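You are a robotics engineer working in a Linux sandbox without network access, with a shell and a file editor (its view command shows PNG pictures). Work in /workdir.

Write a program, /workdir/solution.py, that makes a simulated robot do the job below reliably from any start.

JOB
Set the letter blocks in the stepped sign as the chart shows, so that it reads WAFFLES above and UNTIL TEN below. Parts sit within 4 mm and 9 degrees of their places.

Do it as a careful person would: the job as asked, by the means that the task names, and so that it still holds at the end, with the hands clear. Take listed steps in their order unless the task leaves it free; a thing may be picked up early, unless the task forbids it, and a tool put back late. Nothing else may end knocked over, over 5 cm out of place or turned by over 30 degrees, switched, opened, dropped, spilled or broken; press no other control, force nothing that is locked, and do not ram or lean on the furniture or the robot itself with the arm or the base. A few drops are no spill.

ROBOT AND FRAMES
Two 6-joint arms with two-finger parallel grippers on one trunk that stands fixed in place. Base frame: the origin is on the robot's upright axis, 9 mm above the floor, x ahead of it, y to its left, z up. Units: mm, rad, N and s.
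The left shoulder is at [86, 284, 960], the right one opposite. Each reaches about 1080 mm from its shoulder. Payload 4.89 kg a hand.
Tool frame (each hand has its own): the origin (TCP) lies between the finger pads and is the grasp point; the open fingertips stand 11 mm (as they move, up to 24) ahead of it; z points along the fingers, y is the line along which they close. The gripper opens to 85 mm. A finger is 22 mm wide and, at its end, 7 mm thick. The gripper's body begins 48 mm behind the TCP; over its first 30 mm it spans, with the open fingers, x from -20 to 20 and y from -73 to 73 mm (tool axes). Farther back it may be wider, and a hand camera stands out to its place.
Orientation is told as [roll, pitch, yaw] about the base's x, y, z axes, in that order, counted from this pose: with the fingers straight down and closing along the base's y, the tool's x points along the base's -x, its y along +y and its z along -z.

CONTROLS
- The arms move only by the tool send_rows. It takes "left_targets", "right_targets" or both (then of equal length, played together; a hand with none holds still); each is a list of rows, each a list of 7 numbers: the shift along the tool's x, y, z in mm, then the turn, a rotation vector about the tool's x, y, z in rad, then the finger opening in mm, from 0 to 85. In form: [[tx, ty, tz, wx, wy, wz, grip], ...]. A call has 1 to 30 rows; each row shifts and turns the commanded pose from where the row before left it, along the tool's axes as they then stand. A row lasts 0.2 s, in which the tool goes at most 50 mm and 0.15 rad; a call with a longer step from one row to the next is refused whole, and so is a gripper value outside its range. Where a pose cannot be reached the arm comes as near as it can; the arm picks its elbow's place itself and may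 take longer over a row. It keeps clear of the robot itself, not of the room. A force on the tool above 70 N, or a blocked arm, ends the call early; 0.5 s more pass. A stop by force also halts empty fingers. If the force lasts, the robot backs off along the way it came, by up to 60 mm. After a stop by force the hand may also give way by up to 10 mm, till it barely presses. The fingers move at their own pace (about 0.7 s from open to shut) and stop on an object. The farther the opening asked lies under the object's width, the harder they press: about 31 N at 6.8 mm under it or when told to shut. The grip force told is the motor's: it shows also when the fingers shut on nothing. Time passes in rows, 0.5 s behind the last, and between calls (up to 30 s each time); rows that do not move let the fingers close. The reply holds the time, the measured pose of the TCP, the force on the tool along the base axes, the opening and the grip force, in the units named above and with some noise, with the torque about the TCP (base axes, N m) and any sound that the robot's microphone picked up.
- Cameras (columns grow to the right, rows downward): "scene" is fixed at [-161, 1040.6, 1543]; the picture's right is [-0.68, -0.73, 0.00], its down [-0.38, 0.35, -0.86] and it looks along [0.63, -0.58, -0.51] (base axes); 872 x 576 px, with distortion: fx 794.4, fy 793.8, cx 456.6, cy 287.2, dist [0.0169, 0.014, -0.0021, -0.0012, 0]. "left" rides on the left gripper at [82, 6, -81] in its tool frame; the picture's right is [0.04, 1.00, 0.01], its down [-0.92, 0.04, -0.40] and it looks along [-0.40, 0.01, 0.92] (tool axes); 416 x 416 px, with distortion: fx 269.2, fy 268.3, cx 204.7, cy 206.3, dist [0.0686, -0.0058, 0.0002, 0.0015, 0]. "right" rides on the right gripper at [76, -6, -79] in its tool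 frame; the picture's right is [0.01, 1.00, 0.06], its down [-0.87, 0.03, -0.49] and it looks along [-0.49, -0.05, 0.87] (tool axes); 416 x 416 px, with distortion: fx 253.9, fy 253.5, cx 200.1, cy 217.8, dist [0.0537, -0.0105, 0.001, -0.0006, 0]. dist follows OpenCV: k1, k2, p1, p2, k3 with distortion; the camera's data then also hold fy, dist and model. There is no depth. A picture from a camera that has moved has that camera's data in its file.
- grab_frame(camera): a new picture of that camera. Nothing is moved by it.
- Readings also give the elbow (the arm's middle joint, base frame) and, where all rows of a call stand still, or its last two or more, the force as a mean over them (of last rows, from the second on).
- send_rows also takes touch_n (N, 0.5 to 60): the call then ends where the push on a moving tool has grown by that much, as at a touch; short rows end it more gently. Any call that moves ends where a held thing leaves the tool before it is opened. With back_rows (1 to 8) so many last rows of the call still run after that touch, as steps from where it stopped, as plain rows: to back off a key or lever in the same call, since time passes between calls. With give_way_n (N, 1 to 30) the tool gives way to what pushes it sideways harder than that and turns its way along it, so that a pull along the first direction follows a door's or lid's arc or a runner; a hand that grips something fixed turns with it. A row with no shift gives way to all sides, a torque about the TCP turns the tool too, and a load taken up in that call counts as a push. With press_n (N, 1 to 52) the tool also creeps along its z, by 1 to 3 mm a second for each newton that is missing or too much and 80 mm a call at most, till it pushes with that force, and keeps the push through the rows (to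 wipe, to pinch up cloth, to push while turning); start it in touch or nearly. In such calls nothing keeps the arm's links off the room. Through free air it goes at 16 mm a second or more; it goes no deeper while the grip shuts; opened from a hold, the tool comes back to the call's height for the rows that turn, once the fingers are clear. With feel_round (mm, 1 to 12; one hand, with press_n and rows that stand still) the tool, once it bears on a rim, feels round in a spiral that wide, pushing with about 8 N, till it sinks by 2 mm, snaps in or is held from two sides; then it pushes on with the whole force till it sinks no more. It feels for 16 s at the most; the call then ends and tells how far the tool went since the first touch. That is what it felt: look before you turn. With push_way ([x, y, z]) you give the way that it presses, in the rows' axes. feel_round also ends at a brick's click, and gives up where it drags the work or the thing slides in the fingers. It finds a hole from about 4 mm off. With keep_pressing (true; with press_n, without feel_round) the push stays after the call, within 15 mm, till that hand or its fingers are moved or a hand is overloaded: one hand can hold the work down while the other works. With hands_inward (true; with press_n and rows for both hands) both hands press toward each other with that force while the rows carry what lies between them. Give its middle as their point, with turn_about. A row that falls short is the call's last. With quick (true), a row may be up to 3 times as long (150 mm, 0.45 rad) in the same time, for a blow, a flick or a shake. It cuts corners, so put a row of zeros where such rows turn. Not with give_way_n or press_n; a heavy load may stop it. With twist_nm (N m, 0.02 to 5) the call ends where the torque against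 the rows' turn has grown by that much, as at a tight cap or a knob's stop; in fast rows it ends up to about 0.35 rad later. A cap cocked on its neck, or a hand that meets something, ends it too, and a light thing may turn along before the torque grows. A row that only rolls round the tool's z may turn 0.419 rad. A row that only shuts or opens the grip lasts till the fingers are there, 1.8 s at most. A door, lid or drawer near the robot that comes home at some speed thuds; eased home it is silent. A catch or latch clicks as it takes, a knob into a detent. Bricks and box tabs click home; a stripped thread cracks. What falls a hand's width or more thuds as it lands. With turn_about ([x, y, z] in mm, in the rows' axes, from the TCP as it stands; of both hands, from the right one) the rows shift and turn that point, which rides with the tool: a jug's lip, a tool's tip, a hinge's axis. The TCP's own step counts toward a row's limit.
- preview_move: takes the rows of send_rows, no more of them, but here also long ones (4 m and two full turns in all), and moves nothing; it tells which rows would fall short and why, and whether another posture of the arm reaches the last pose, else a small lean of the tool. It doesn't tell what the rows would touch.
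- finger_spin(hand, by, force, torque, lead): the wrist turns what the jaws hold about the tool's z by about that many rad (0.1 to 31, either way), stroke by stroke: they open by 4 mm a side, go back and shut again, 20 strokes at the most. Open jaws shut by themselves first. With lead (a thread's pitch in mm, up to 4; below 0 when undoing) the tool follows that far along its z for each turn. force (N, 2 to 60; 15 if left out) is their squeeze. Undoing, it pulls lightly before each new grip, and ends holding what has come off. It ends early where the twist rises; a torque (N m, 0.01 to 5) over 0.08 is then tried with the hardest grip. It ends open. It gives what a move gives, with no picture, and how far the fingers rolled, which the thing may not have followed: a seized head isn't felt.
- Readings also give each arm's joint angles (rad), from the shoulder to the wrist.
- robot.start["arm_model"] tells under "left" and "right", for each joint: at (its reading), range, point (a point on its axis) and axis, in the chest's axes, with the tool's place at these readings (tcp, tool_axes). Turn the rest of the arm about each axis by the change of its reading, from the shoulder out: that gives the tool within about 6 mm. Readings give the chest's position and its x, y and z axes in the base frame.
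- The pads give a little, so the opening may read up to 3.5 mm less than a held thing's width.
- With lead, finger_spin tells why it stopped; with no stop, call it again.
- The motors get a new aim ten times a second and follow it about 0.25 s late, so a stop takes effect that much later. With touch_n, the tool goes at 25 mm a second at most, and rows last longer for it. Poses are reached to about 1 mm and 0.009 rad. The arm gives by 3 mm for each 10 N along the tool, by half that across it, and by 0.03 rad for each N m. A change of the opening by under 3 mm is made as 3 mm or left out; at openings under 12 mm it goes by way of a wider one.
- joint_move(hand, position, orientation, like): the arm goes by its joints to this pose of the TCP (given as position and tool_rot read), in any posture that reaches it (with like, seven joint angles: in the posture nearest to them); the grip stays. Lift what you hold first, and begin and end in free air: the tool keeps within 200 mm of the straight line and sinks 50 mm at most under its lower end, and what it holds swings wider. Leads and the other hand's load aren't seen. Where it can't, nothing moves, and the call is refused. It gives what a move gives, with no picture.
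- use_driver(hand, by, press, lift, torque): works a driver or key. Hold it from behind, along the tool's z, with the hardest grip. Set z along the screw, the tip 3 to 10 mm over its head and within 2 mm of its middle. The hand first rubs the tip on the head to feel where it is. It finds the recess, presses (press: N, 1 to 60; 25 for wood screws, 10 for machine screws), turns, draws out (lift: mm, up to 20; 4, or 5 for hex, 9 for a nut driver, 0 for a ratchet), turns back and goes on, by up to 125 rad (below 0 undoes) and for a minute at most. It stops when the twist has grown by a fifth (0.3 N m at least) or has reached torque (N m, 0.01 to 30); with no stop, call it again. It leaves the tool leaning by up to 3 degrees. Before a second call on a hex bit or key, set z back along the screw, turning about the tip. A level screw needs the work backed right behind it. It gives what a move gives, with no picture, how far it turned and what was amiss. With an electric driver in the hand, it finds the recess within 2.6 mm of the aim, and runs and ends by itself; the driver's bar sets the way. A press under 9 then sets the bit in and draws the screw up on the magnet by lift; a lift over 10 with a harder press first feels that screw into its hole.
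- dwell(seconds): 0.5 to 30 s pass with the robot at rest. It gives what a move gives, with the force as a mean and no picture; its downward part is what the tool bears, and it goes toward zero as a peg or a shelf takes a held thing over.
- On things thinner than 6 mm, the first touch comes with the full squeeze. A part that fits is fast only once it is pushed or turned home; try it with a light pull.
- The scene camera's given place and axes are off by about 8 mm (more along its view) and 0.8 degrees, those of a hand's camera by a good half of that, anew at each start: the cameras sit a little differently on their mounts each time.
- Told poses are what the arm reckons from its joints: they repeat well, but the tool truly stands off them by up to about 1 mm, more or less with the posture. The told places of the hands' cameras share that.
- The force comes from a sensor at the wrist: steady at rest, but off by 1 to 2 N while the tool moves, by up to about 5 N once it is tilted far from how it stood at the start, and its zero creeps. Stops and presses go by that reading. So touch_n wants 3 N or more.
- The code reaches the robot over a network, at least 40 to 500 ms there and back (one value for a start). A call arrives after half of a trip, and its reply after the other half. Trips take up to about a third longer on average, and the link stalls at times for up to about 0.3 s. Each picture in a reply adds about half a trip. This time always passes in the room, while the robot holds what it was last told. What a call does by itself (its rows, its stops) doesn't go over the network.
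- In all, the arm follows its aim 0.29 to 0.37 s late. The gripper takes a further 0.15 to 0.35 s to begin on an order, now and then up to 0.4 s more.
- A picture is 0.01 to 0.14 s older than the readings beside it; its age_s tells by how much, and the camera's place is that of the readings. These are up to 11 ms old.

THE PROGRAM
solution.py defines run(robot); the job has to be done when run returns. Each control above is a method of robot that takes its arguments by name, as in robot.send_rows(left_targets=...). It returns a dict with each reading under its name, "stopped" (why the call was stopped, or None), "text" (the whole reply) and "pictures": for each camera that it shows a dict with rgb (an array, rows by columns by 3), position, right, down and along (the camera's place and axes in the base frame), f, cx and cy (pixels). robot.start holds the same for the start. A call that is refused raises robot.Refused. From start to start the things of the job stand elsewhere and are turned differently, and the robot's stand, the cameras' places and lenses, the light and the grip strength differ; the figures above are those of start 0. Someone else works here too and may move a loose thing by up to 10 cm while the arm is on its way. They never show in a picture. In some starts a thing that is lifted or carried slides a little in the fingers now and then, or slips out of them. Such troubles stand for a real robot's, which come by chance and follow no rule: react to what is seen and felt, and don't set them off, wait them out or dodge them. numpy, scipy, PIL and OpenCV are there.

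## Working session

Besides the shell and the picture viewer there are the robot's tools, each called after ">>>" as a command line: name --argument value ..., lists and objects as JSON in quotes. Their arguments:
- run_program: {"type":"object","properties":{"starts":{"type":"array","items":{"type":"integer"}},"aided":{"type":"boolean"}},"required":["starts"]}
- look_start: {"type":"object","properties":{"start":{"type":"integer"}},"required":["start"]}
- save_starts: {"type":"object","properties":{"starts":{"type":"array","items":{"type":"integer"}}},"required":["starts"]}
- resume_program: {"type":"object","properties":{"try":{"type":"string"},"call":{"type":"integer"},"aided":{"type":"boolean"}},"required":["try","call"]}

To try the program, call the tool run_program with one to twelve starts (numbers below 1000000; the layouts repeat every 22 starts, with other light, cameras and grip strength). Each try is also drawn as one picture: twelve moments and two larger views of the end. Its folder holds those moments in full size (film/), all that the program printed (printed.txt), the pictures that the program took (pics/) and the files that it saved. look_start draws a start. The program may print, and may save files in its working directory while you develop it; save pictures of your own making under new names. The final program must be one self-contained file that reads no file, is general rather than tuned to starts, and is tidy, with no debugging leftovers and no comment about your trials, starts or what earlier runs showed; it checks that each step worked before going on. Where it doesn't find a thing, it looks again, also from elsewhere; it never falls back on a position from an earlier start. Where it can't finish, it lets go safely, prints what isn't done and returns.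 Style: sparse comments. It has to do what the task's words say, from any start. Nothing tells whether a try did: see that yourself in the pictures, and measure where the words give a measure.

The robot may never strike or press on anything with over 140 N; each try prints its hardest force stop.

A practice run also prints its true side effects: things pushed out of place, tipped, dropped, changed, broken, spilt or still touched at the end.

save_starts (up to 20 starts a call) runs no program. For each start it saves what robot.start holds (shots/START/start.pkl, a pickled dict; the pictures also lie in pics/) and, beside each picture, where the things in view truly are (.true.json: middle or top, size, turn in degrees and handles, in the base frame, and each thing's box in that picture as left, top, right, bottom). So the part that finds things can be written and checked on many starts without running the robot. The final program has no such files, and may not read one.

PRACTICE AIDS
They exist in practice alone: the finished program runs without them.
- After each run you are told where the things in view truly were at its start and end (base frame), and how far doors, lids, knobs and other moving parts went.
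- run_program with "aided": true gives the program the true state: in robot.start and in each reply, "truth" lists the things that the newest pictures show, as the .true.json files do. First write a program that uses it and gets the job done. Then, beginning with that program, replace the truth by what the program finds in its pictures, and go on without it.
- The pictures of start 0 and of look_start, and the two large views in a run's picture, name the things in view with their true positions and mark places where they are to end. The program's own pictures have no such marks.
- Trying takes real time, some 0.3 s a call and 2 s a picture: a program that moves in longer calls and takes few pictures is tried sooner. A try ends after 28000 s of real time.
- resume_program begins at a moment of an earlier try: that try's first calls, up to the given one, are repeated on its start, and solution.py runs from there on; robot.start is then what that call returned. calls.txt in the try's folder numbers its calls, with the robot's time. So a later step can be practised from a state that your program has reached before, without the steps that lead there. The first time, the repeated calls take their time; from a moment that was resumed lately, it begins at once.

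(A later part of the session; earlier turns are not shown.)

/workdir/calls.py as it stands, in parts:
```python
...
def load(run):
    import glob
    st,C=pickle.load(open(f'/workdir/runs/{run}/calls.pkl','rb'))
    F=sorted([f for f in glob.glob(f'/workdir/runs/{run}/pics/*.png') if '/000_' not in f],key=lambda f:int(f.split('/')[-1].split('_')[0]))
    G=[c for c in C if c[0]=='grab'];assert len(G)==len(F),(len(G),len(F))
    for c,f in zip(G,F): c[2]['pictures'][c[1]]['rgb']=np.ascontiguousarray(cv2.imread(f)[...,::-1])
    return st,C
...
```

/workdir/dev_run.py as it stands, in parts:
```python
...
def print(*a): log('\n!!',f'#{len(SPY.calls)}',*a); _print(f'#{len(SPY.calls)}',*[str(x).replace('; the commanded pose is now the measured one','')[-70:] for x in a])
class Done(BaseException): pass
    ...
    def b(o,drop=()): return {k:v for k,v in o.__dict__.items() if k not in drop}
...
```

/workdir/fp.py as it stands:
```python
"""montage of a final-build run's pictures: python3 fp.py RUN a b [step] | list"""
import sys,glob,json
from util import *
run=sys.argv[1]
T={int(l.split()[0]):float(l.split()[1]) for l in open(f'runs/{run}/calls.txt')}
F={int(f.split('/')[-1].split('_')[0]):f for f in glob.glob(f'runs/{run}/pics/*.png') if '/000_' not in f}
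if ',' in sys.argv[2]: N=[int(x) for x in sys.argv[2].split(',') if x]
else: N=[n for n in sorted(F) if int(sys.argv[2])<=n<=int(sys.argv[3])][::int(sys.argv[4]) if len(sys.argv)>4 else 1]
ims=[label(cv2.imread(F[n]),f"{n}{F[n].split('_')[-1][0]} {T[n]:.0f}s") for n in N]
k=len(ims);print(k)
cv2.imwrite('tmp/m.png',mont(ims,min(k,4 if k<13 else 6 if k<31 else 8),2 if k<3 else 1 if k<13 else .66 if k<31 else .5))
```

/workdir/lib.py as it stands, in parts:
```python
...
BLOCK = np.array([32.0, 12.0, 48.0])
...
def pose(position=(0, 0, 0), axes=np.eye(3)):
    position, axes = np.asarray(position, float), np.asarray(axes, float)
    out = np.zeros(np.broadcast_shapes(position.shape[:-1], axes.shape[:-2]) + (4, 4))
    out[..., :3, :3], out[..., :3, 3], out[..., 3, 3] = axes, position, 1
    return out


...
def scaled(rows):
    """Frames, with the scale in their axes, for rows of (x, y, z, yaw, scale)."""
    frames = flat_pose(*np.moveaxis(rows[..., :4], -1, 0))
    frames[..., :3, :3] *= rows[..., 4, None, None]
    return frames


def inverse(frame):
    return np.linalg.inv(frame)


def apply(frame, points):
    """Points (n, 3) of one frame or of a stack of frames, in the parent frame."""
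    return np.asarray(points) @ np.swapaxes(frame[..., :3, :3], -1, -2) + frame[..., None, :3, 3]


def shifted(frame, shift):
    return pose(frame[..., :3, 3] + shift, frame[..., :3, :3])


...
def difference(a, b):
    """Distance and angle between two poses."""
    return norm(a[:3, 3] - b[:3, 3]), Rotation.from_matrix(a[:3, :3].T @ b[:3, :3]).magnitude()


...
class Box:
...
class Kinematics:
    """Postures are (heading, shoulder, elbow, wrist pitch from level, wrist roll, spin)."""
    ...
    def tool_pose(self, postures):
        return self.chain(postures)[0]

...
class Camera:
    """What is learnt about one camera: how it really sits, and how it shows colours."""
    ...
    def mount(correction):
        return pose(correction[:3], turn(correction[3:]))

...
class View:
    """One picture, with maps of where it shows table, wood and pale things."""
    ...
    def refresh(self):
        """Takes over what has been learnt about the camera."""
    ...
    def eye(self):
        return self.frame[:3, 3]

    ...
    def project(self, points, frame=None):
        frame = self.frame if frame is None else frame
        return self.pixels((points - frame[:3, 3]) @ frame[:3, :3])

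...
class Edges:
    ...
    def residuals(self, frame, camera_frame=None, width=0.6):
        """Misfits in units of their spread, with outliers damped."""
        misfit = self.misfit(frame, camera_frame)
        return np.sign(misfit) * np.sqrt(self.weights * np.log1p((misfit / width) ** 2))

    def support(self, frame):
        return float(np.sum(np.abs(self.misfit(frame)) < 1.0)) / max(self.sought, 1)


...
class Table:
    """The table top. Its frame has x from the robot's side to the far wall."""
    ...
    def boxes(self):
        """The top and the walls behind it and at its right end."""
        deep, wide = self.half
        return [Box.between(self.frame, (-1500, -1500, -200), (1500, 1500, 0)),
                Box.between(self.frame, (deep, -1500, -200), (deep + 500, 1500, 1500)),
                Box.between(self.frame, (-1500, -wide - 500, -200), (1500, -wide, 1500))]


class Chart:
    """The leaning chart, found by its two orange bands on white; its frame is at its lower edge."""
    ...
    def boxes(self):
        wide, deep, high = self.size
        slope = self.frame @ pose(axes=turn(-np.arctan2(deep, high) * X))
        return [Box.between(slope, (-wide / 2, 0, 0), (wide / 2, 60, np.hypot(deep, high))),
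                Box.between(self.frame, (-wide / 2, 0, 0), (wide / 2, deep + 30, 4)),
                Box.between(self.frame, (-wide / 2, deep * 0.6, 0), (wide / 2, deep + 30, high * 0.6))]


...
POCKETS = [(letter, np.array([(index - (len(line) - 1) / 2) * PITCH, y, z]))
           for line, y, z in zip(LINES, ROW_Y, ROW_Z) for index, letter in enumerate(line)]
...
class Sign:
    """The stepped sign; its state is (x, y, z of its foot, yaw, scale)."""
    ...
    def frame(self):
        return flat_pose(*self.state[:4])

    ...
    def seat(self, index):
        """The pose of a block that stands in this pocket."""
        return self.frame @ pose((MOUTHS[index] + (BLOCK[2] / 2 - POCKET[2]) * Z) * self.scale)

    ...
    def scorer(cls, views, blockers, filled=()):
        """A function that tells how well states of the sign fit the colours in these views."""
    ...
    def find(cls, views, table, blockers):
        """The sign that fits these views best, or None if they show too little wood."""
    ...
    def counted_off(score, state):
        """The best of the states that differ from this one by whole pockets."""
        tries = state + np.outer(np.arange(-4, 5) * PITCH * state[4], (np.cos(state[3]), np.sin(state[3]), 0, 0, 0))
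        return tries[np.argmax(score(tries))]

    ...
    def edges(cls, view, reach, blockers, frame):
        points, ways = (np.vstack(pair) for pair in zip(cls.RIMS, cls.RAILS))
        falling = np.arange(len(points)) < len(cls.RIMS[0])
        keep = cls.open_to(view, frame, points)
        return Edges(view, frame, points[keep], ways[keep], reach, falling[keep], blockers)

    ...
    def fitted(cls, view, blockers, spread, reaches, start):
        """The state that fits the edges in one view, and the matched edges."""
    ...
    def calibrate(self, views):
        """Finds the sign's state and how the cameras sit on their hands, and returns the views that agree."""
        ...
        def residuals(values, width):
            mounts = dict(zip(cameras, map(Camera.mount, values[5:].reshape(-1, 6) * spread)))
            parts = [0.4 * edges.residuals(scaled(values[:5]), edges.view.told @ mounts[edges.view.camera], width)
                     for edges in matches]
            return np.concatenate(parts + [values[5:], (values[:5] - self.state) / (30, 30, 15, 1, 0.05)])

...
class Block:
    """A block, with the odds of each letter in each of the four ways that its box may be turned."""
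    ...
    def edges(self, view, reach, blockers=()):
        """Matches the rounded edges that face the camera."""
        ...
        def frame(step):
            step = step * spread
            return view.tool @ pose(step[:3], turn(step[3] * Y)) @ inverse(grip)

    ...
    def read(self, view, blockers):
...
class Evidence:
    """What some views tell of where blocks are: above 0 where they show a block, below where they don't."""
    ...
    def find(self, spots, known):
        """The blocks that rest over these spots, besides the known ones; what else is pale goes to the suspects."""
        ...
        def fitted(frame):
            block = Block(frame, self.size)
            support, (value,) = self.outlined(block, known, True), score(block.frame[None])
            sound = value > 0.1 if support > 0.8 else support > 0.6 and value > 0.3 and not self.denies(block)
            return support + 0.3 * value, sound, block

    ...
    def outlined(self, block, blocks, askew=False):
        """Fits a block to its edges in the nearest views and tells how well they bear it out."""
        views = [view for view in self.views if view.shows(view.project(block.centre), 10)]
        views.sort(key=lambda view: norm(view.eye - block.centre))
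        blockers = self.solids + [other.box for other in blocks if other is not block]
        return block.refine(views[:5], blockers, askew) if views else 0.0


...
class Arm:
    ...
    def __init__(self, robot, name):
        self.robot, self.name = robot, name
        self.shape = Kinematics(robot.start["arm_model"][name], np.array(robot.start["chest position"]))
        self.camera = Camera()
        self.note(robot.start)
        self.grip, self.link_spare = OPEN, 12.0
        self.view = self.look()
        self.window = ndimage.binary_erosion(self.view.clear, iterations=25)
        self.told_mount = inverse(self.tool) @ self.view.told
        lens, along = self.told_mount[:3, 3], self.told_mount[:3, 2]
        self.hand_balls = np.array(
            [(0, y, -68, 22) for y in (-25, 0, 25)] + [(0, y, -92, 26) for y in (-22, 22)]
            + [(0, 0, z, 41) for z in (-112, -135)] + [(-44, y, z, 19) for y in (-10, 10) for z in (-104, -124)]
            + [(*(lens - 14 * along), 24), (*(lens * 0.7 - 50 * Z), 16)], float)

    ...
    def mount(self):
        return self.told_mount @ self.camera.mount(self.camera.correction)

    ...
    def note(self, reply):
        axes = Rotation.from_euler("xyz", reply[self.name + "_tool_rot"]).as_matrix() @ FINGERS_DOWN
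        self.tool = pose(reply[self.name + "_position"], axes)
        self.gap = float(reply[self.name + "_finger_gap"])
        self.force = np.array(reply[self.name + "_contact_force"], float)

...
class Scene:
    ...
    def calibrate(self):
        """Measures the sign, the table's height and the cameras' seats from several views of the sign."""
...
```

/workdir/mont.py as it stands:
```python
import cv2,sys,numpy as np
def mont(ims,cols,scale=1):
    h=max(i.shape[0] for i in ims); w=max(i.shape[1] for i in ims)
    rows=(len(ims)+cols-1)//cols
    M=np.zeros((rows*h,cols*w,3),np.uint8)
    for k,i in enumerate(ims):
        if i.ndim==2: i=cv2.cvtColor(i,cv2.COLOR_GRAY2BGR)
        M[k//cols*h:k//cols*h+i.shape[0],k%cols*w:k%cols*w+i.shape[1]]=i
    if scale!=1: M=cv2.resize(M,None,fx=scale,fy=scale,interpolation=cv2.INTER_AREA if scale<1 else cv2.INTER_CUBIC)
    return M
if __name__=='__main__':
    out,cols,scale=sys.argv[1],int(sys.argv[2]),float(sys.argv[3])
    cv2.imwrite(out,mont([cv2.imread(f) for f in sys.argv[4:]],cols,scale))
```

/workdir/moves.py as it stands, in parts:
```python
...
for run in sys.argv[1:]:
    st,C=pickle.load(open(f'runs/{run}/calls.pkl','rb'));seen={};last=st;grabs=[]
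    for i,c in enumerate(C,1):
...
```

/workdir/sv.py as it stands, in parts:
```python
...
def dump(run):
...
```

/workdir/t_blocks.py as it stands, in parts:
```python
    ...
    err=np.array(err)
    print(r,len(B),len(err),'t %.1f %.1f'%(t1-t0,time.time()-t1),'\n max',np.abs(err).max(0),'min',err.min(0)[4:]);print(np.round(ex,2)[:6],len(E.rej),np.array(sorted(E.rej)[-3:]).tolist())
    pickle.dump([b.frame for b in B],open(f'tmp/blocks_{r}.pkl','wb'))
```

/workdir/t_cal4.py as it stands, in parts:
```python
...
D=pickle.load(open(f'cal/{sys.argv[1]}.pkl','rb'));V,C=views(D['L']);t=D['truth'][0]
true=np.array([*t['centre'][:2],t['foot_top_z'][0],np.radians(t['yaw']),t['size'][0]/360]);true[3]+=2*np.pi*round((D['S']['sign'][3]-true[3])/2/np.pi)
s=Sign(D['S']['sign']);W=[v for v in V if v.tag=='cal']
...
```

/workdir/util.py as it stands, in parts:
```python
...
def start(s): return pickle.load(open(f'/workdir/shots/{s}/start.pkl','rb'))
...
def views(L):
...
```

```bash
cd /workdir && cat > mk_cal2.py <<'E'
"""per view: linearised sign-edge measurement"""
from util import *
from lib import *
import lib,sys,glob,os
lib.log=lambda *a:None
for f in sorted(glob.glob('cal/0*.pkl')):
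    run=f[4:-4]
    if os.path.exists(f'cal/m{run}.pkl'): continue
    D=pickle.load(open(f,'rb'));L=[l for l in D['L'] if l['tag']!='cover'];V,C=views(L);t=D['truth'][0]
    st=pickle.load(open(f'runs/{run}/calls.pkl','rb'))[0]
    K={n:Kinematics(st['arm_model'][n],np.array(st['chest position'])) for n in C}
    true=np.array([*t['centre'][:2],np.mean([b['foot_top_z'][0] for b in D['truth'][:1]]+[t['centre'][2]-31*t['size'][0]/360,t['foot_top_z'][1]-62*t['size'][0]/360]),np.radians(t['yaw']),t['size'][0]/360]);true[3]+=2*np.pi*round((D['S']['sign'][3]-true[3])/2/np.pi)
    s=Sign(D['S']['sign']);W=[v for v in V if v.tag=='cal'];g=s.calibrate(W);g=s.calibrate(W);M=[]
    for v in g:
        fr=v.frame.copy();x=np.zeros(6)
        for reach in (3,2,2):
            v.frame=fr@Camera.mount(x);e=s.edges(v,reach,(),scaled(s.state))
            x=least_squares(lambda x:np.r_[e.residuals(scaled(s.state),fr@Camera.mount(x),.3*reach),x/[10,10,10,.05,.05,.05]],x,x_scale='jac').x
        M.append(dict(name=v.name,told=v.told,tool=v.tool,points=e.points,normals=e.normals,weights=e.weights,found=e.found,focal=v.focal,centre=v.centre,dist=v.dist,q=K[v.name].solve(v.tool)[0],rms=np.median(abs(e.misfit(scaled(s.state),fr@Camera.mount(x))))))
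    mv={n:np.ptp([(inverse(v.tool)@v.told)[:3,3] for v in V if v.name==n],axis=0).max() for n in C}
    print(run[9:],len(M),'%.1f %.1f'%tuple(mv.values()),'%.2f'%np.median([m['rms'] for m in M]),end='; ')
    pickle.dump(dict(M=M,true=true,state=s.state,K={n:k.__dict__ for n,k in K.items()}),open(f'cal/m{run}.pkl','wb'))
E
time python3 mk_cal2.py
cat > t_cal5.py <<'E'
from util import *
from lib import *
import glob,sys
def solve(D,st=0,sr=0,sq=0,sb=0,w=.4,sag=0):
    M=D['M'];K={}
    for n,d in D['K'].items(): K[n]=Kinematics.__new__(Kinematics);K[n].__dict__=d
    spread=np.array([4,4,5,.008,.008,.008]);s0=D['state'];N=5+12+12+12+4+6*len(M);x=np.zeros(N);ss=np.array([30,30,15,1,.05])
    def misfit(m,i,x):
        a=m['name']=='right';k=K[m['name']];v=View.__new__(View);v.__dict__=m;q=m['q']
        dq=x[17+6*a:23+6*a]*sq;g=x[41+2*a:43+2*a]*sag;dq=dq+[0,g[0]*(np.sin(q[1])+.6*np.sin(q[1]+q[2])),g[1]*np.sin(q[1]+q[2]),0,0,0]
        fr=k.tool_pose(q+dq)@inverse(k.tool_pose(q))@m['told']
        fr=shifted(fr,x[29+6*a:32+6*a]*sb)
        fr=fr@Camera.mount(x[5+6*a:11+6*a]*spread+x[45+6*i:51+6*i]*([st]*3+[sr]*3))
        return ((v.project(apply(scaled(s0+x[:5]*ss),m['points']),fr)-m['found'])*m['normals']).sum(1)
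    Js=[]
    for i,m in enumerate(M):
        a=m['name']=='right';r=misfit(m,i,x);J=np.zeros((len(r),N))
        for j in [*range(5),*range(5+6*a,11+6*a),*range(17+6*a,23+6*a),*range(29+6*a,32+6*a),41+2*a,42+2*a,*range(45+6*i,51+6*i)]: J[:,j]=(misfit(m,i,x+1e-4*np.eye(N)[j])-r)/1e-4
        Js.append(J)
    J=np.vstack(Js);W=np.concatenate([m['weights'] for m in M])*w*w
    for width in (6,3,3,1,1,.6,.6,.6,.6,.6,.6):
        r=np.concatenate([misfit(m,i,x) for i,m in enumerate(M)]);u=W/(width**2+r*r);H=J.T@(u[:,None]*J)+np.eye(N)
        x=x-np.linalg.solve(H,J.T@(u*r)+x)
    cost=(W*np.log1p((r/.6)**2)).sum()+x@x+np.linalg.slogdet(H)[1]
    return s0+x[:5]*ss,x,cost
if __name__=='__main__':
    DS=[(f[5:-4],pickle.load(open(f,'rb'))) for f in sorted(glob.glob('cal/m0*.pkl'))]
    for o in eval(sys.argv[1]):
        R=[solve(D,**o) for _,D in DS];E=np.array([(r[0]-D['true'])*[1,1,1,57,100] for r,(_,D) in zip(R,DS)])
        X=np.array([r[1][5:17] for r in R]).reshape(-1,6)*[4,4,5,.46,.46,.46]
        print(o,'cost %.1f'%np.mean([r[2] for r in R]),'rms',np.sqrt((E**2).mean(0)).round(2),'max',abs(E).max(0).round(1),'2009',E[-1,:3].round(1),'mount',X.std(0).round(2))
E
time python3 t_cal5.py "[{},dict(st=.2,sr=.0005),dict(st=.5,sr=.001),dict(sq=.0005),dict(sq=.001),dict(sq=.002),dict(sb=1),dict(sq=.001,st=.2,sr=.0005),dict(sq=.001,sb=.5),dict(sq=.001,sag=.001)]"
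```

```text
125 8 0.5 0.7 0.20; 123 8 0.7 0.6 0.11; 125 8 0.6 0.9 0.23; 126 8 0.5 0.6 0.17; 127 9 0.6 0.8 0.09; 128 8 0.4 0.4 0.14; 129 8 0.8 0.6 0.17; 130 8 0.6 0.9 0.12; 131 8 0.6 0.5 0.11; 132 9 0.6 1.0 0.15; 134 8 0.5 0.6 0.10; 135 9 0.6 0.6 0.23; 136 8 0.6 0.5 0.09; 139 8 0.7 0.9 0.21; 145 8 0.6 0.7 0.12; 156 10 1.0 0.9 0.17; 157 10 0.5 0.5 0.08; 140 10 0.6 0.5 0.13; 141 10 0.7 0.7 0.15; 142 10 0.8 0.6 0.12; 143 10 0.6 0.7 0.20; 144 10 0.7 0.7 0.17; 148 10 0.8 0.5 0.14; 153 10 0.5 0.5 0.12; 156 10 0.5 0.8 0.16; 146 10 0.6 0.7 0.10; 170 10 0.6 0.5 0.23; 175 10 0.6 0.7 0.11; 178 10 0.7 0.6 0.25; 158 10 0.7 0.5 0.14; 160 10 0.6 0.7 0.09; 161 10 0.6 0.7 0.12; 2009 10 0.7 0.7 0.19; {} cost 279.0 rms [0.63 0.49 1.11 0.23 0.41] max [2.1 1.1 4.4 0.4 1.4] 2009 [ 2.1  0.4 -4.4] mount [2.91 2.95 5.7  0.33 0.34 0.32]
{'st': 0.2, 'sr': 0.0005} cost 264.9 rms [0.53 0.48 0.76 0.26 0.28] max [1.4 1.1 2.  0.4 0.6] 2009 [ 1.4  0.2 -2. ] mount [2.79 2.78 5.5  0.3  0.32 0.3 ]
{'st': 0.5, 'sr': 0.001} cost 275.5 rms [0.5  0.47 0.69 0.28 0.28] max [1.2 1.1 1.4 0.5 0.7] 2009 [ 1.2  0.  -1. ] mount [2.78 2.72 5.36 0.3  0.31 0.29]
{'sq': 0.0005} cost 252.0 rms [0.45 0.52 0.49 0.27 0.28] max [1.  1.2 0.9 0.5 0.7] 2009 [ 0.6  0.1 -0.2] mount [2.83 2.76 5.66 0.29 0.32 0.29]
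{'sq': 0.001} cost 253.7 rms [0.39 0.51 0.57 0.27 0.26] max [0.8 1.3 1.1 0.5 0.6] 2009 [ 0.5 -0.1 -0.1] mount [2.83 2.73 5.62 0.29 0.32 0.29]
{'sq': 0.002} cost 258.7 rms [0.38 0.63 0.73 0.27 0.24] max [0.8 2.  1.6 0.5 0.5] 2009 [ 0.4 -0.4 -0.3] mount [2.83 2.7  5.57 0.29 0.32 0.27]
{'sb': 1} cost 254.9 rms [0.53 0.49 0.43 0.27 0.27] max [1.1 1.2 0.8 0.5 0.6] 2009 [ 1.1 -0.  -0.1] mount [2.85 2.72 5.65 0.3  0.33 0.3 ]
{'sq': 0.001, 'st': 0.2, 'sr': 0.0005} cost 260.9 rms [0.41 0.48 0.49 0.27 0.23] max [0.8 1.3 1.  0.5 0.6] 2009 [ 0.4 -0.  -0.3] mount [2.81 2.72 5.54 0.29 0.31 0.28]
{'sq': 0.001, 'sb': 0.5} cost 254.5 rms [0.4  0.45 0.58 0.27 0.25] max [0.8 1.3 1.1 0.5 0.5] 2009 [ 0.5 -0.1 -0.1] mount [2.83 2.71 5.61 0.29 0.32 0.29]
{'sq': 0.001, 'sag': 0.001} cost 254.7 rms [0.39 0.5  0.76 0.27 0.25] max [0.8 1.3 1.6 0.5 0.5] 2009 [ 0.5 -0.1  0.1] mount [2.83 2.72 5.62 0.29 0.32 0.29]
real	1m55.597s
user	2m20.279s
sys	0m2.282s

real	0m34.238s
user	1m6.941s
sys	0m0.119s
```

```bash
cd /workdir && python3 - <<'E'
s=open('fp.py').read()
s=s.replace("if ',' in","G=[int(l.split()[0]) for l in open(f'runs/{run}/calls.txt') if 'grab' in l];assert len(G)==len(F);F=dict(zip(G,[F[n] for n in sorted(F)]))\nif ',' in")
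open('fp.py','w').write(s)
E
python3 fp.py 028_start2009 920 1244 3
```

```text
45
```

View /workdir/tmp/m.png

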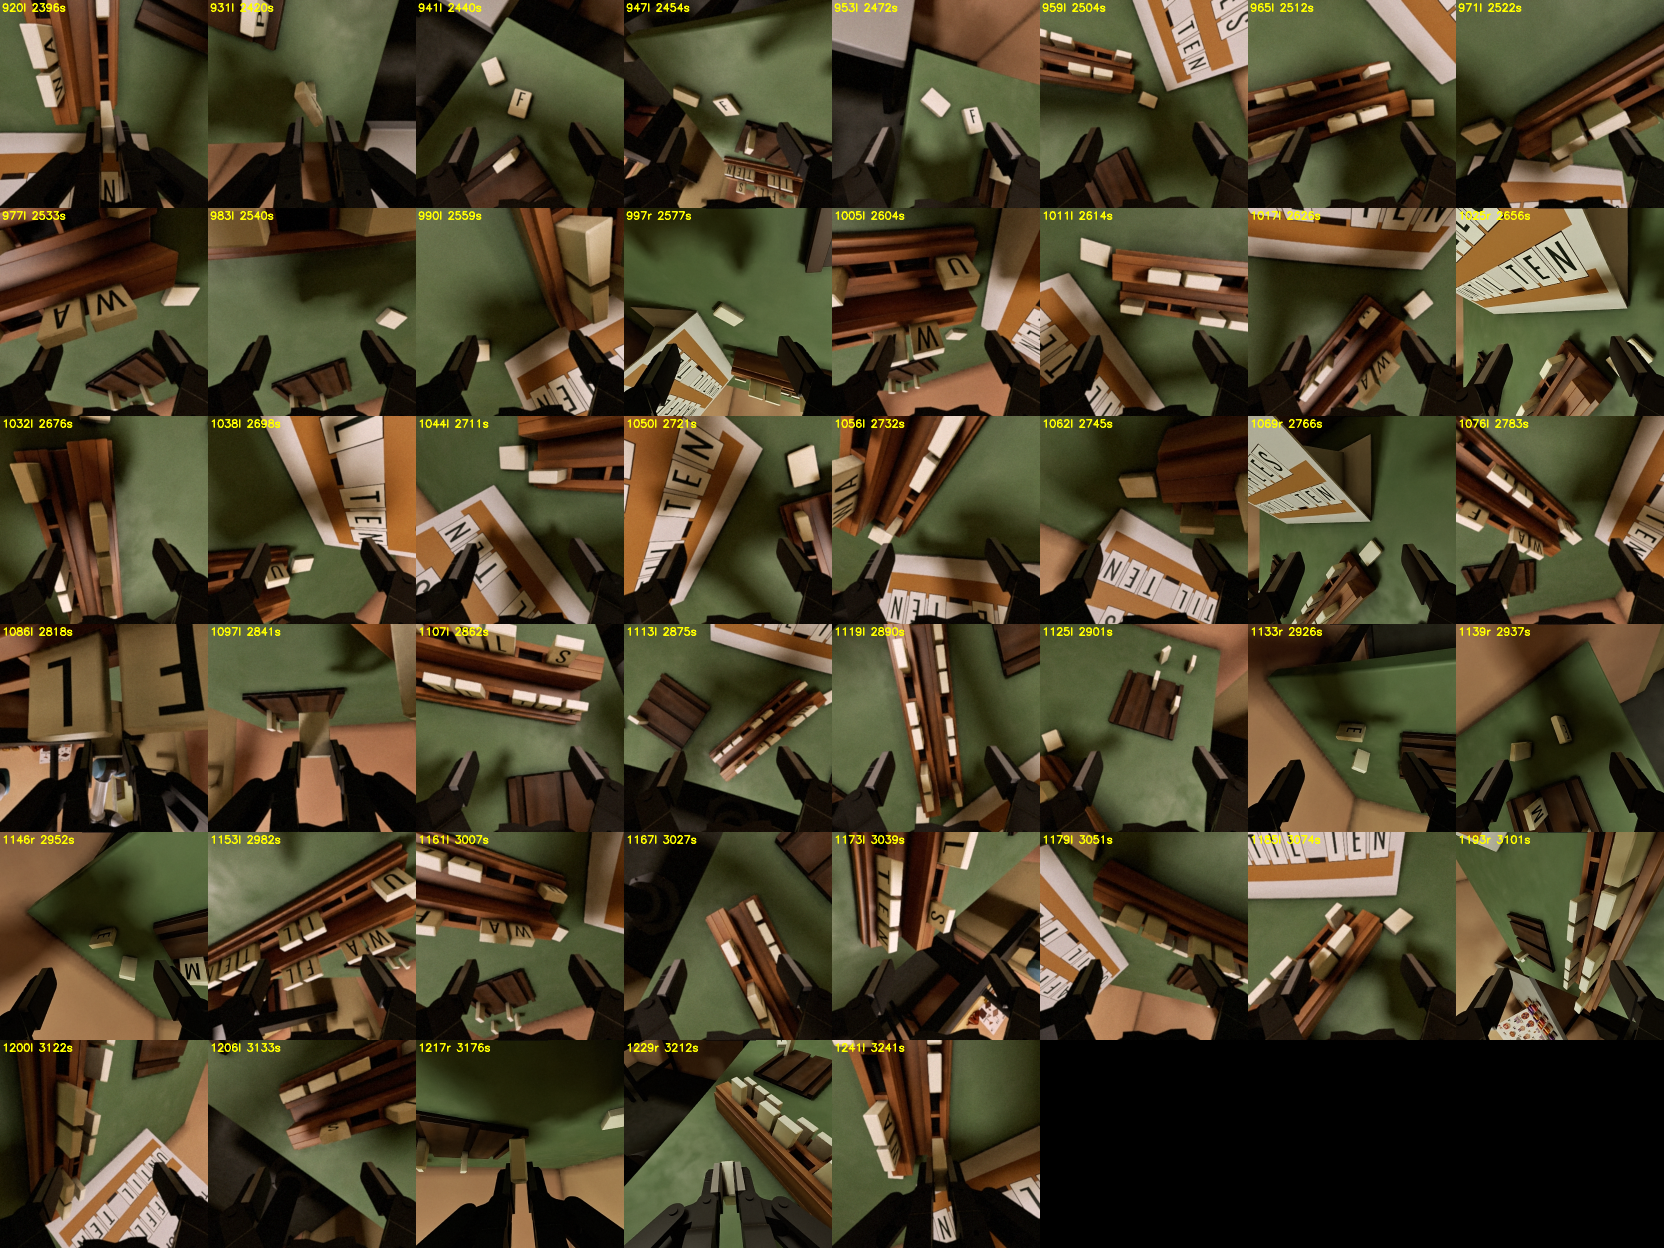

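```bash
cd /workdir && sed -n 915,962p runs/028_start2009/calls.txt | awk '{printf "%s %s %s; ",$1,$2,substr($4,1,1)}'; python3 fp.py 028_start2009 924 961
```

```text
915 2384.0 g; 916 2387.7 s; 917 2389.3 s; 918 2390.6 s; 919 2396.4 s; 920 2396.5 g; 921 2399.2 s; 922 2399.4 g; 923 2402.1 s; 924 2405.0 s; 925 2409.5 s; 926 2411.9 s; 927 2413.9 s; 928 2415.6 s; 929 2415.8 g; 930 2419.8 s; 931 2419.9 g; 932 2423.6 s; 933 2425.4 s; 934 2427.2 s; 935 2428.9 s; 936 2431.0 s; 937 2431.2 g; 938 2436.9 s; 939 2437.1 g; 940 2439.4 s; 941 2439.5 g; 942 2443.0 s; 943 2443.2 g; 944 2447.5 s; 945 2447.7 g; 946 2453.6 s; 947 2453.7 g; 948 2463.9 s; 949 2464.1 g; 950 2467.8 s; 951 2467.9 g; 952 2471.8 s; 953 2472.0 g; 954 2475.3 s; 955 2475.4 g; 956 2499.6 s; 957 2499.8 g; 958 2503.4 s; 959 2503.5 g; 960 2505.8 s; 961 2506.0 g; 962 2509.0 s; 15
```

View /workdir/tmp/m.png

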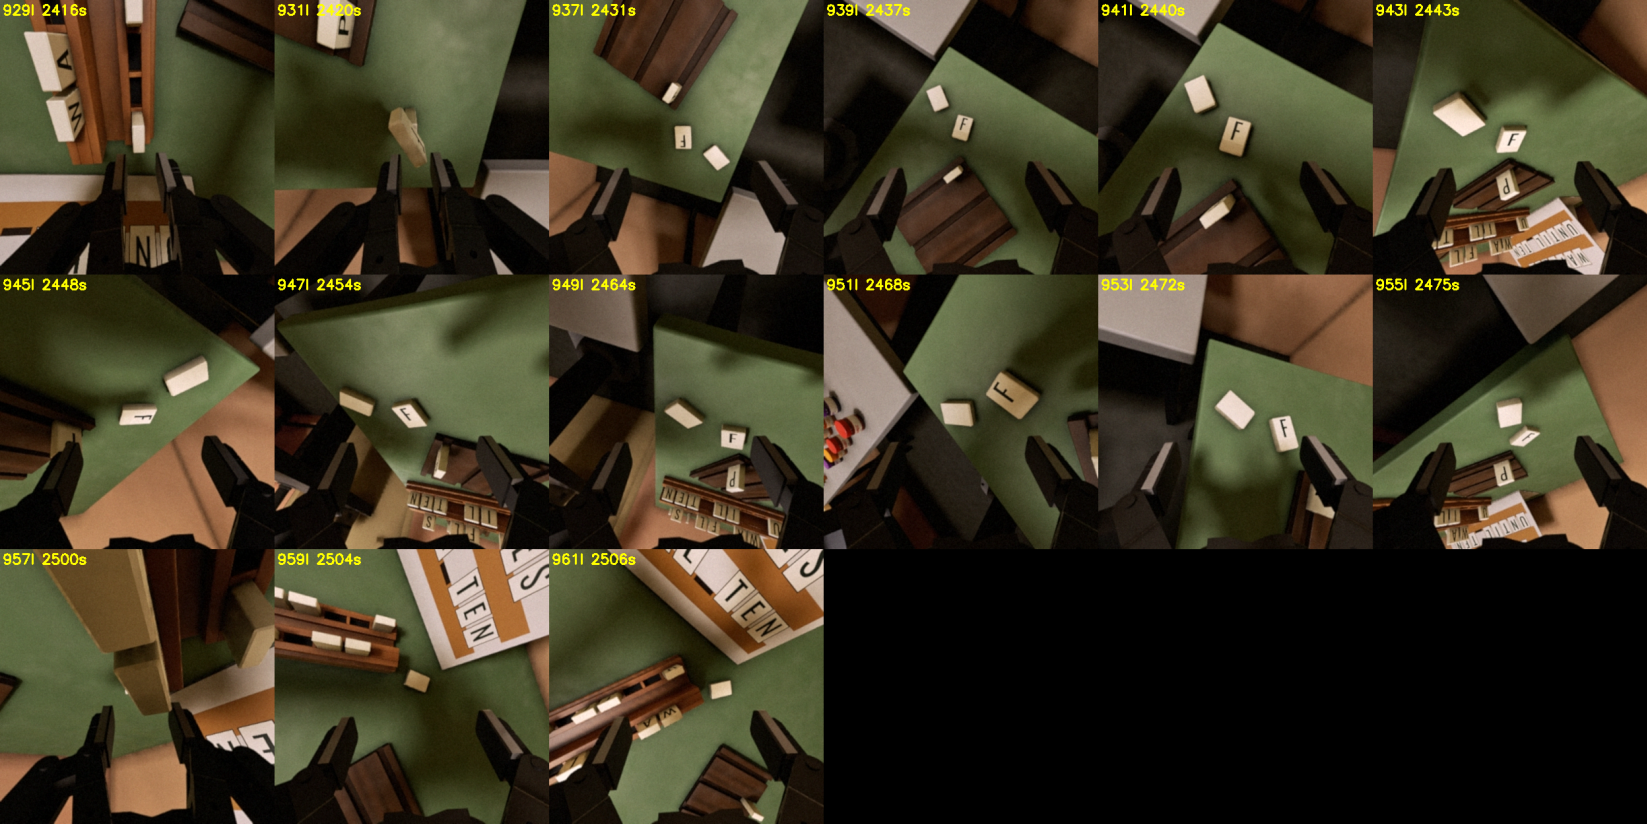

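```bash
cd /workdir && python3 - <<'E'
import glob,json,numpy as np
run='028_start2009'
F=sorted([f for f in glob.glob(f'runs/{run}/pics/*.json') if '/000_' not in f],key=lambda f:int(f.split('/')[-1].split('_')[0]))
G=[int(l.split()[0]) for l in open(f'runs/{run}/calls.txt') if 'grab' in l];F=dict(zip(G,F))
for n in (955,957):
    j=json.load(open(F[n]));print(n,j['position'],j['along'],j['down'])
a=np.radians(149);R=np.array([[np.cos(a),-np.sin(a)],[np.sin(a),np.cos(a)]])
print('camera in the moved sign frame',(np.array(j['position'][:2])-[830,169])@R,'upper row at y=27, top z 835')
E
python3 fp.py 028_start2004 150 660 4
```

```text
955 [459.5, 694.1, 878.8] [0.7545, -0.2986, -0.5844] [0.3982, -0.4997, 0.7693]
957 [857.3, 113.5, 856.8] [0.6536, -0.5506, -0.5194] [0.3326, -0.4075, 0.8504]
camera in the moved sign frame [-51.98528047  33.51224574] upper row at y=27, top z 835
38
```

View /workdir/tmp/m.png

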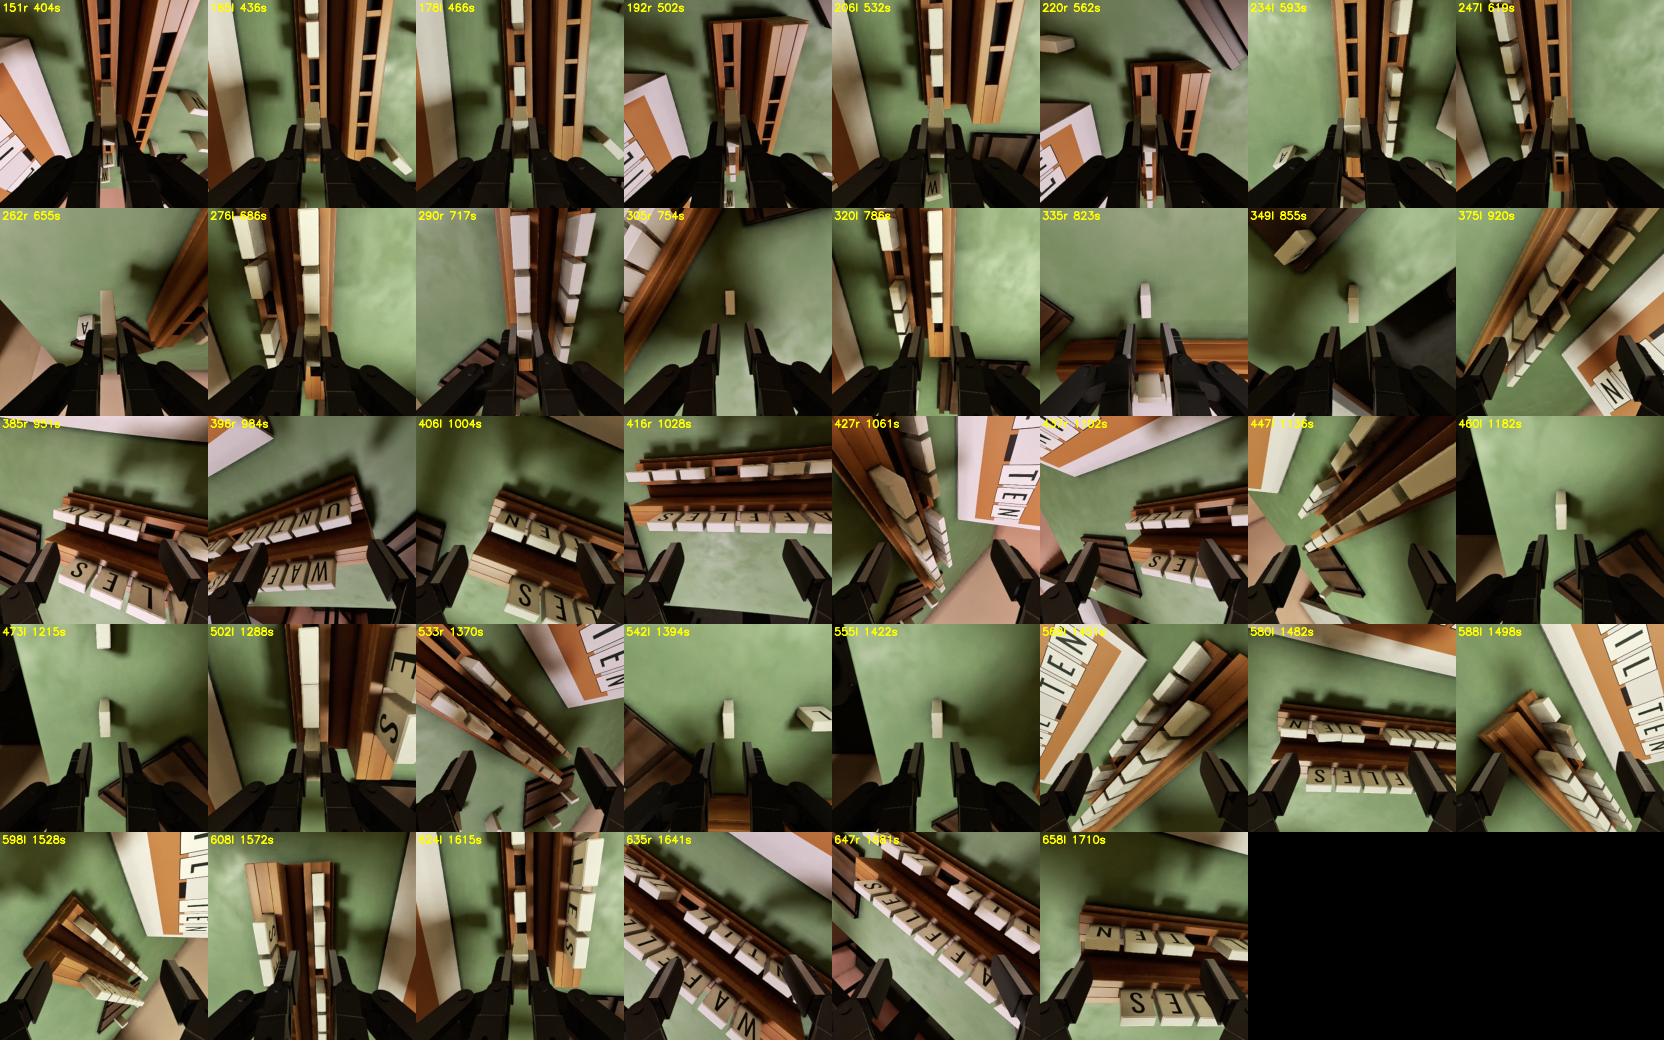

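>>> save_starts --starts '[2000,2001,2002,2003,2004,2005,2006,2007,2008,2009]'

```text
shots/2000: start.pkl, pics/000_scene.true.json, pics/000_right.true.json, pics/000_left.true.json
shots/2001: start.pkl, pics/000_scene.true.json, pics/000_right.true.json, pics/000_left.true.json
shots/2002: start.pkl, pics/000_scene.true.json, pics/000_right.true.json, pics/000_left.true.json
shots/2003: start.pkl, pics/000_scene.true.json, pics/000_right.true.json, pics/000_left.true.json
shots/2004: start.pkl, pics/000_scene.true.json, pics/000_right.true.json, pics/000_left.true.json
shots/2005: start.pkl, pics/000_scene.true.json, pics/000_right.true.json, pics/000_left.true.json
shots/2006: start.pkl, pics/000_scene.true.json, pics/000_right.true.json, pics/000_left.true.json
shots/2007: start.pkl, pics/000_scene.true.json, pics/000_right.true.json, pics/000_left.true.json
shots/2008: start.pkl, pics/000_scene.true.json, pics/000_right.true.json, pics/000_left.true.json
shots/2009: start.pkl, pics/000_scene.true.json, pics/000_right.true.json, pics/000_left.true.json
```

```bash
cd /workdir && cat > fv.py <<'E'
"""views of a final-build run, rebuilt from its pictures"""
import glob,json
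from util import *
import lib
from scipy.spatial.transform import Rotation
def camframe(p):
    l,_,r=np.linalg.svd(np.array([p[k] for k in('right','down','along')],float).T);return lib.pose(p['position'],l@r)
def finallog(run):
    st=start(run.split('start')[1])
    mount={n:lib.inverse(lib.pose(st[n+'_position'],Rotation.from_euler('xyz',st[n+'_tool_rot']).as_matrix()@lib.FINGERS_DOWN))@camframe(st['pictures'][n]) for n in('left','right')}
    F=sorted([f for f in glob.glob(f'/workdir/runs/{run}/pics/*.png') if '/000_' not in f],key=lambda f:int(f.split('/')[-1].split('_')[0]))
    K=[l.split() for l in open(f'/workdir/runs/{run}/calls.txt')];G=[int(l[0]) for l in K if 'grab' in l[3]];L=[]
    for i,(n,f) in enumerate(zip(G,F)):
        p=json.load(open(f[:-3]+'json'));p['rgb']=np.ascontiguousarray(cv2.imread(f)[...,::-1]);c=f.split('_')[-1][:-4]
        L.append(dict(call=n,cam=c,pic=p,tool=camframe(p)@lib.inverse(mount[c]),gap=85.,tag='pan' if i<6 else 'cal' if i<16 else 'x',sends=n-G[i-1]-1))
    return L
def scene(L):
    V,C=views(L[:16]);table=lib.Table(V[:6],740);chart=lib.Chart(V[:6],table);s=lib.Sign.find(V[:6],table,chart.boxes());s=lib.Sign.find(V[6:7],table,chart.boxes()) or s
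    for k in (7,8,9,11,12,13,16,16): s.calibrate(V[6:k])
    for v in V: v.refresh()
    s.state=lib.Sign.counted_off(lib.Sign.scorer(V,chart.boxes()),s.state)
    table=lib.Table(V,s.state[2]);return C,table,lib.Chart(V,table),s
E
cat > t_back2.py <<'E'
from fv import *
from lib import *
import sys
lib.log=lambda *a:None
L=finallog(sys.argv[1]);C,table,chart,s=scene(L);print(s.state*[1,1,1,57.3,100],*[c.correction for c in C.values()])
a,b=int(sys.argv[2]),int(sys.argv[3])
V=[View(l['pic'],C[l['cam']],l['tool'],l['gap']) for l in L if a<=l['call']<=b];print([(l['call'],l['cam'][0]) for l in L if a<=l['call']<=b])
B={i:Block(s.seat(i),BLOCK*s.scale) for i,(l,_) in enumerate(POCKETS) if l!=' '}
for v in V:
    for bl in B.values(): bl.read(v,chart.boxes()+s.boxes()+[o.box for o in B.values() if o is not bl])
    print(''.join(x.letter or '?' for x in B.values()),end=' ')
ev=Evidence(V,table,chart,s,[]);F={i:copy.copy(b) for i,b in B.items()}
print();print(*['%s %.2f %.1f %.2f|'%(b.letter,ev.outlined(b,list(F.values())),*difference(b.frame,s.seat(i))) for i,b in F.items()])
E
python3 fp.py 028_start2004 335 392; python3 t_back2.py 028_start2004 370 380
```

```text
15
[889.53   15.059 732.761  87.191  96.024] [-1.697 -0.461 -3.396  0.003  0.008  0.001] [ 3.541 -0.478  5.391  0.002 -0.001  0.005]
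[(373, 'l'), (375, 'l'), (378, 'r')]
??????????????? ??????????????? ???IL?????F???? 
None 0.96 1.8 0.01| None 0.97 0.8 0.02| None 0.93 0.5 0.03| I 0.91 0.7 0.01| L 0.88 0.6 0.03| None 0.68 0.7 0.02| None 0.66 0.5 0.01| None 0.89 2.1 0.00| None 0.00 0.0 0.00| None 0.84 0.6 0.00| F 0.90 0.9 0.00| None 0.84 0.8 0.02| None 0.66 1.1 0.03| None 0.69 0.4 0.01| None 0.64 0.8 0.01|
```

View /workdir/tmp/m.png

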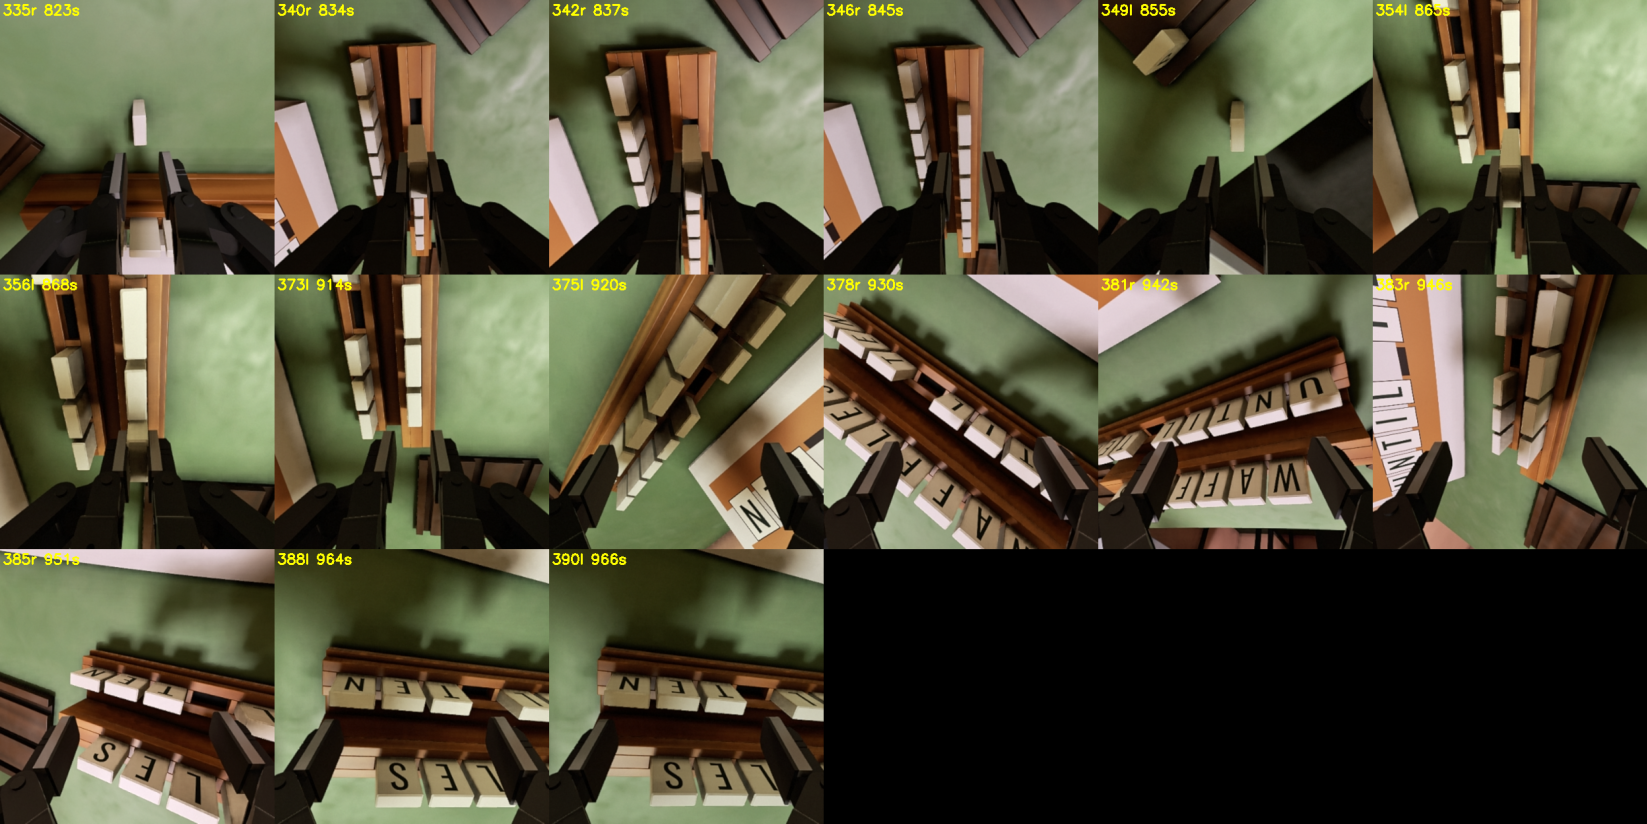

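```bash
cd /workdir && cat > t_trk2.py <<'E'
from fv import *
from lib import *
import sys
lib.log=lambda *a:None
L=finallog('028_start2004');C,table,chart,s=scene(L);s0=s.state.copy();ims=[]
for n,idx,h,missing in((340,9,65,(9,15)),(342,9,19,(9,15)),(354,15,65,(15,)),(356,15,19,(15,))):
    l=[l for l in L if l['call']==n][0];v=View(l['pic'],C[l['cam']],l['tool'],10.)
    S=Sign(s0);bl=[Box(S.seat(i),BLOCK*s.scale/2) for i,(c,_) in enumerate(POCKETS) if c!=' ' and i not in missing]+[Box(shifted(S.seat(idx),h*Z),BLOCK*s.scale/2)]
    st,e=s.fitted(v,bl,(2,2,.2,.01),(5,3,2),s.state);s.state=st
    print(n,(inverse(S.seat(idx))@s.seat(idx))[:3,3],(st-s0)[3]*57,e.sought,e.support(scaled(st)))
    im=cv2.resize(v.rgb[...,::-1],None,fx=3,fy=3,interpolation=cv2.INTER_CUBIC)
    for p,f in zip(v.project(apply(scaled(st),e.points)),e.found): cv2.circle(im,tuple(np.int32((p*3+1)*8)),12,(0,255,0),-1,shift=3);cv2.circle(im,tuple(np.int32((f*3+1)*8)),8,(255,0,255),-1,shift=3)
    ims.append(im[:900,280:830])
cv2.imwrite('tmp/m.png',np.hstack(ims[1:]))
E
python3 t_trk2.py
```

```text
340 [-1.278  0.271 -0.038] -0.04409259848908231 95 0.9789473684210527
342 [-1.198  0.397 -0.165] -0.10127104789385832 68 0.7352941176470589
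354 [-2.861  0.691 -0.387] 0.12181519299080201 106 0.7924528301886793
356 [-2.897  0.535 -0.591] 0.09497064410760325 93 0.7419354838709677
```

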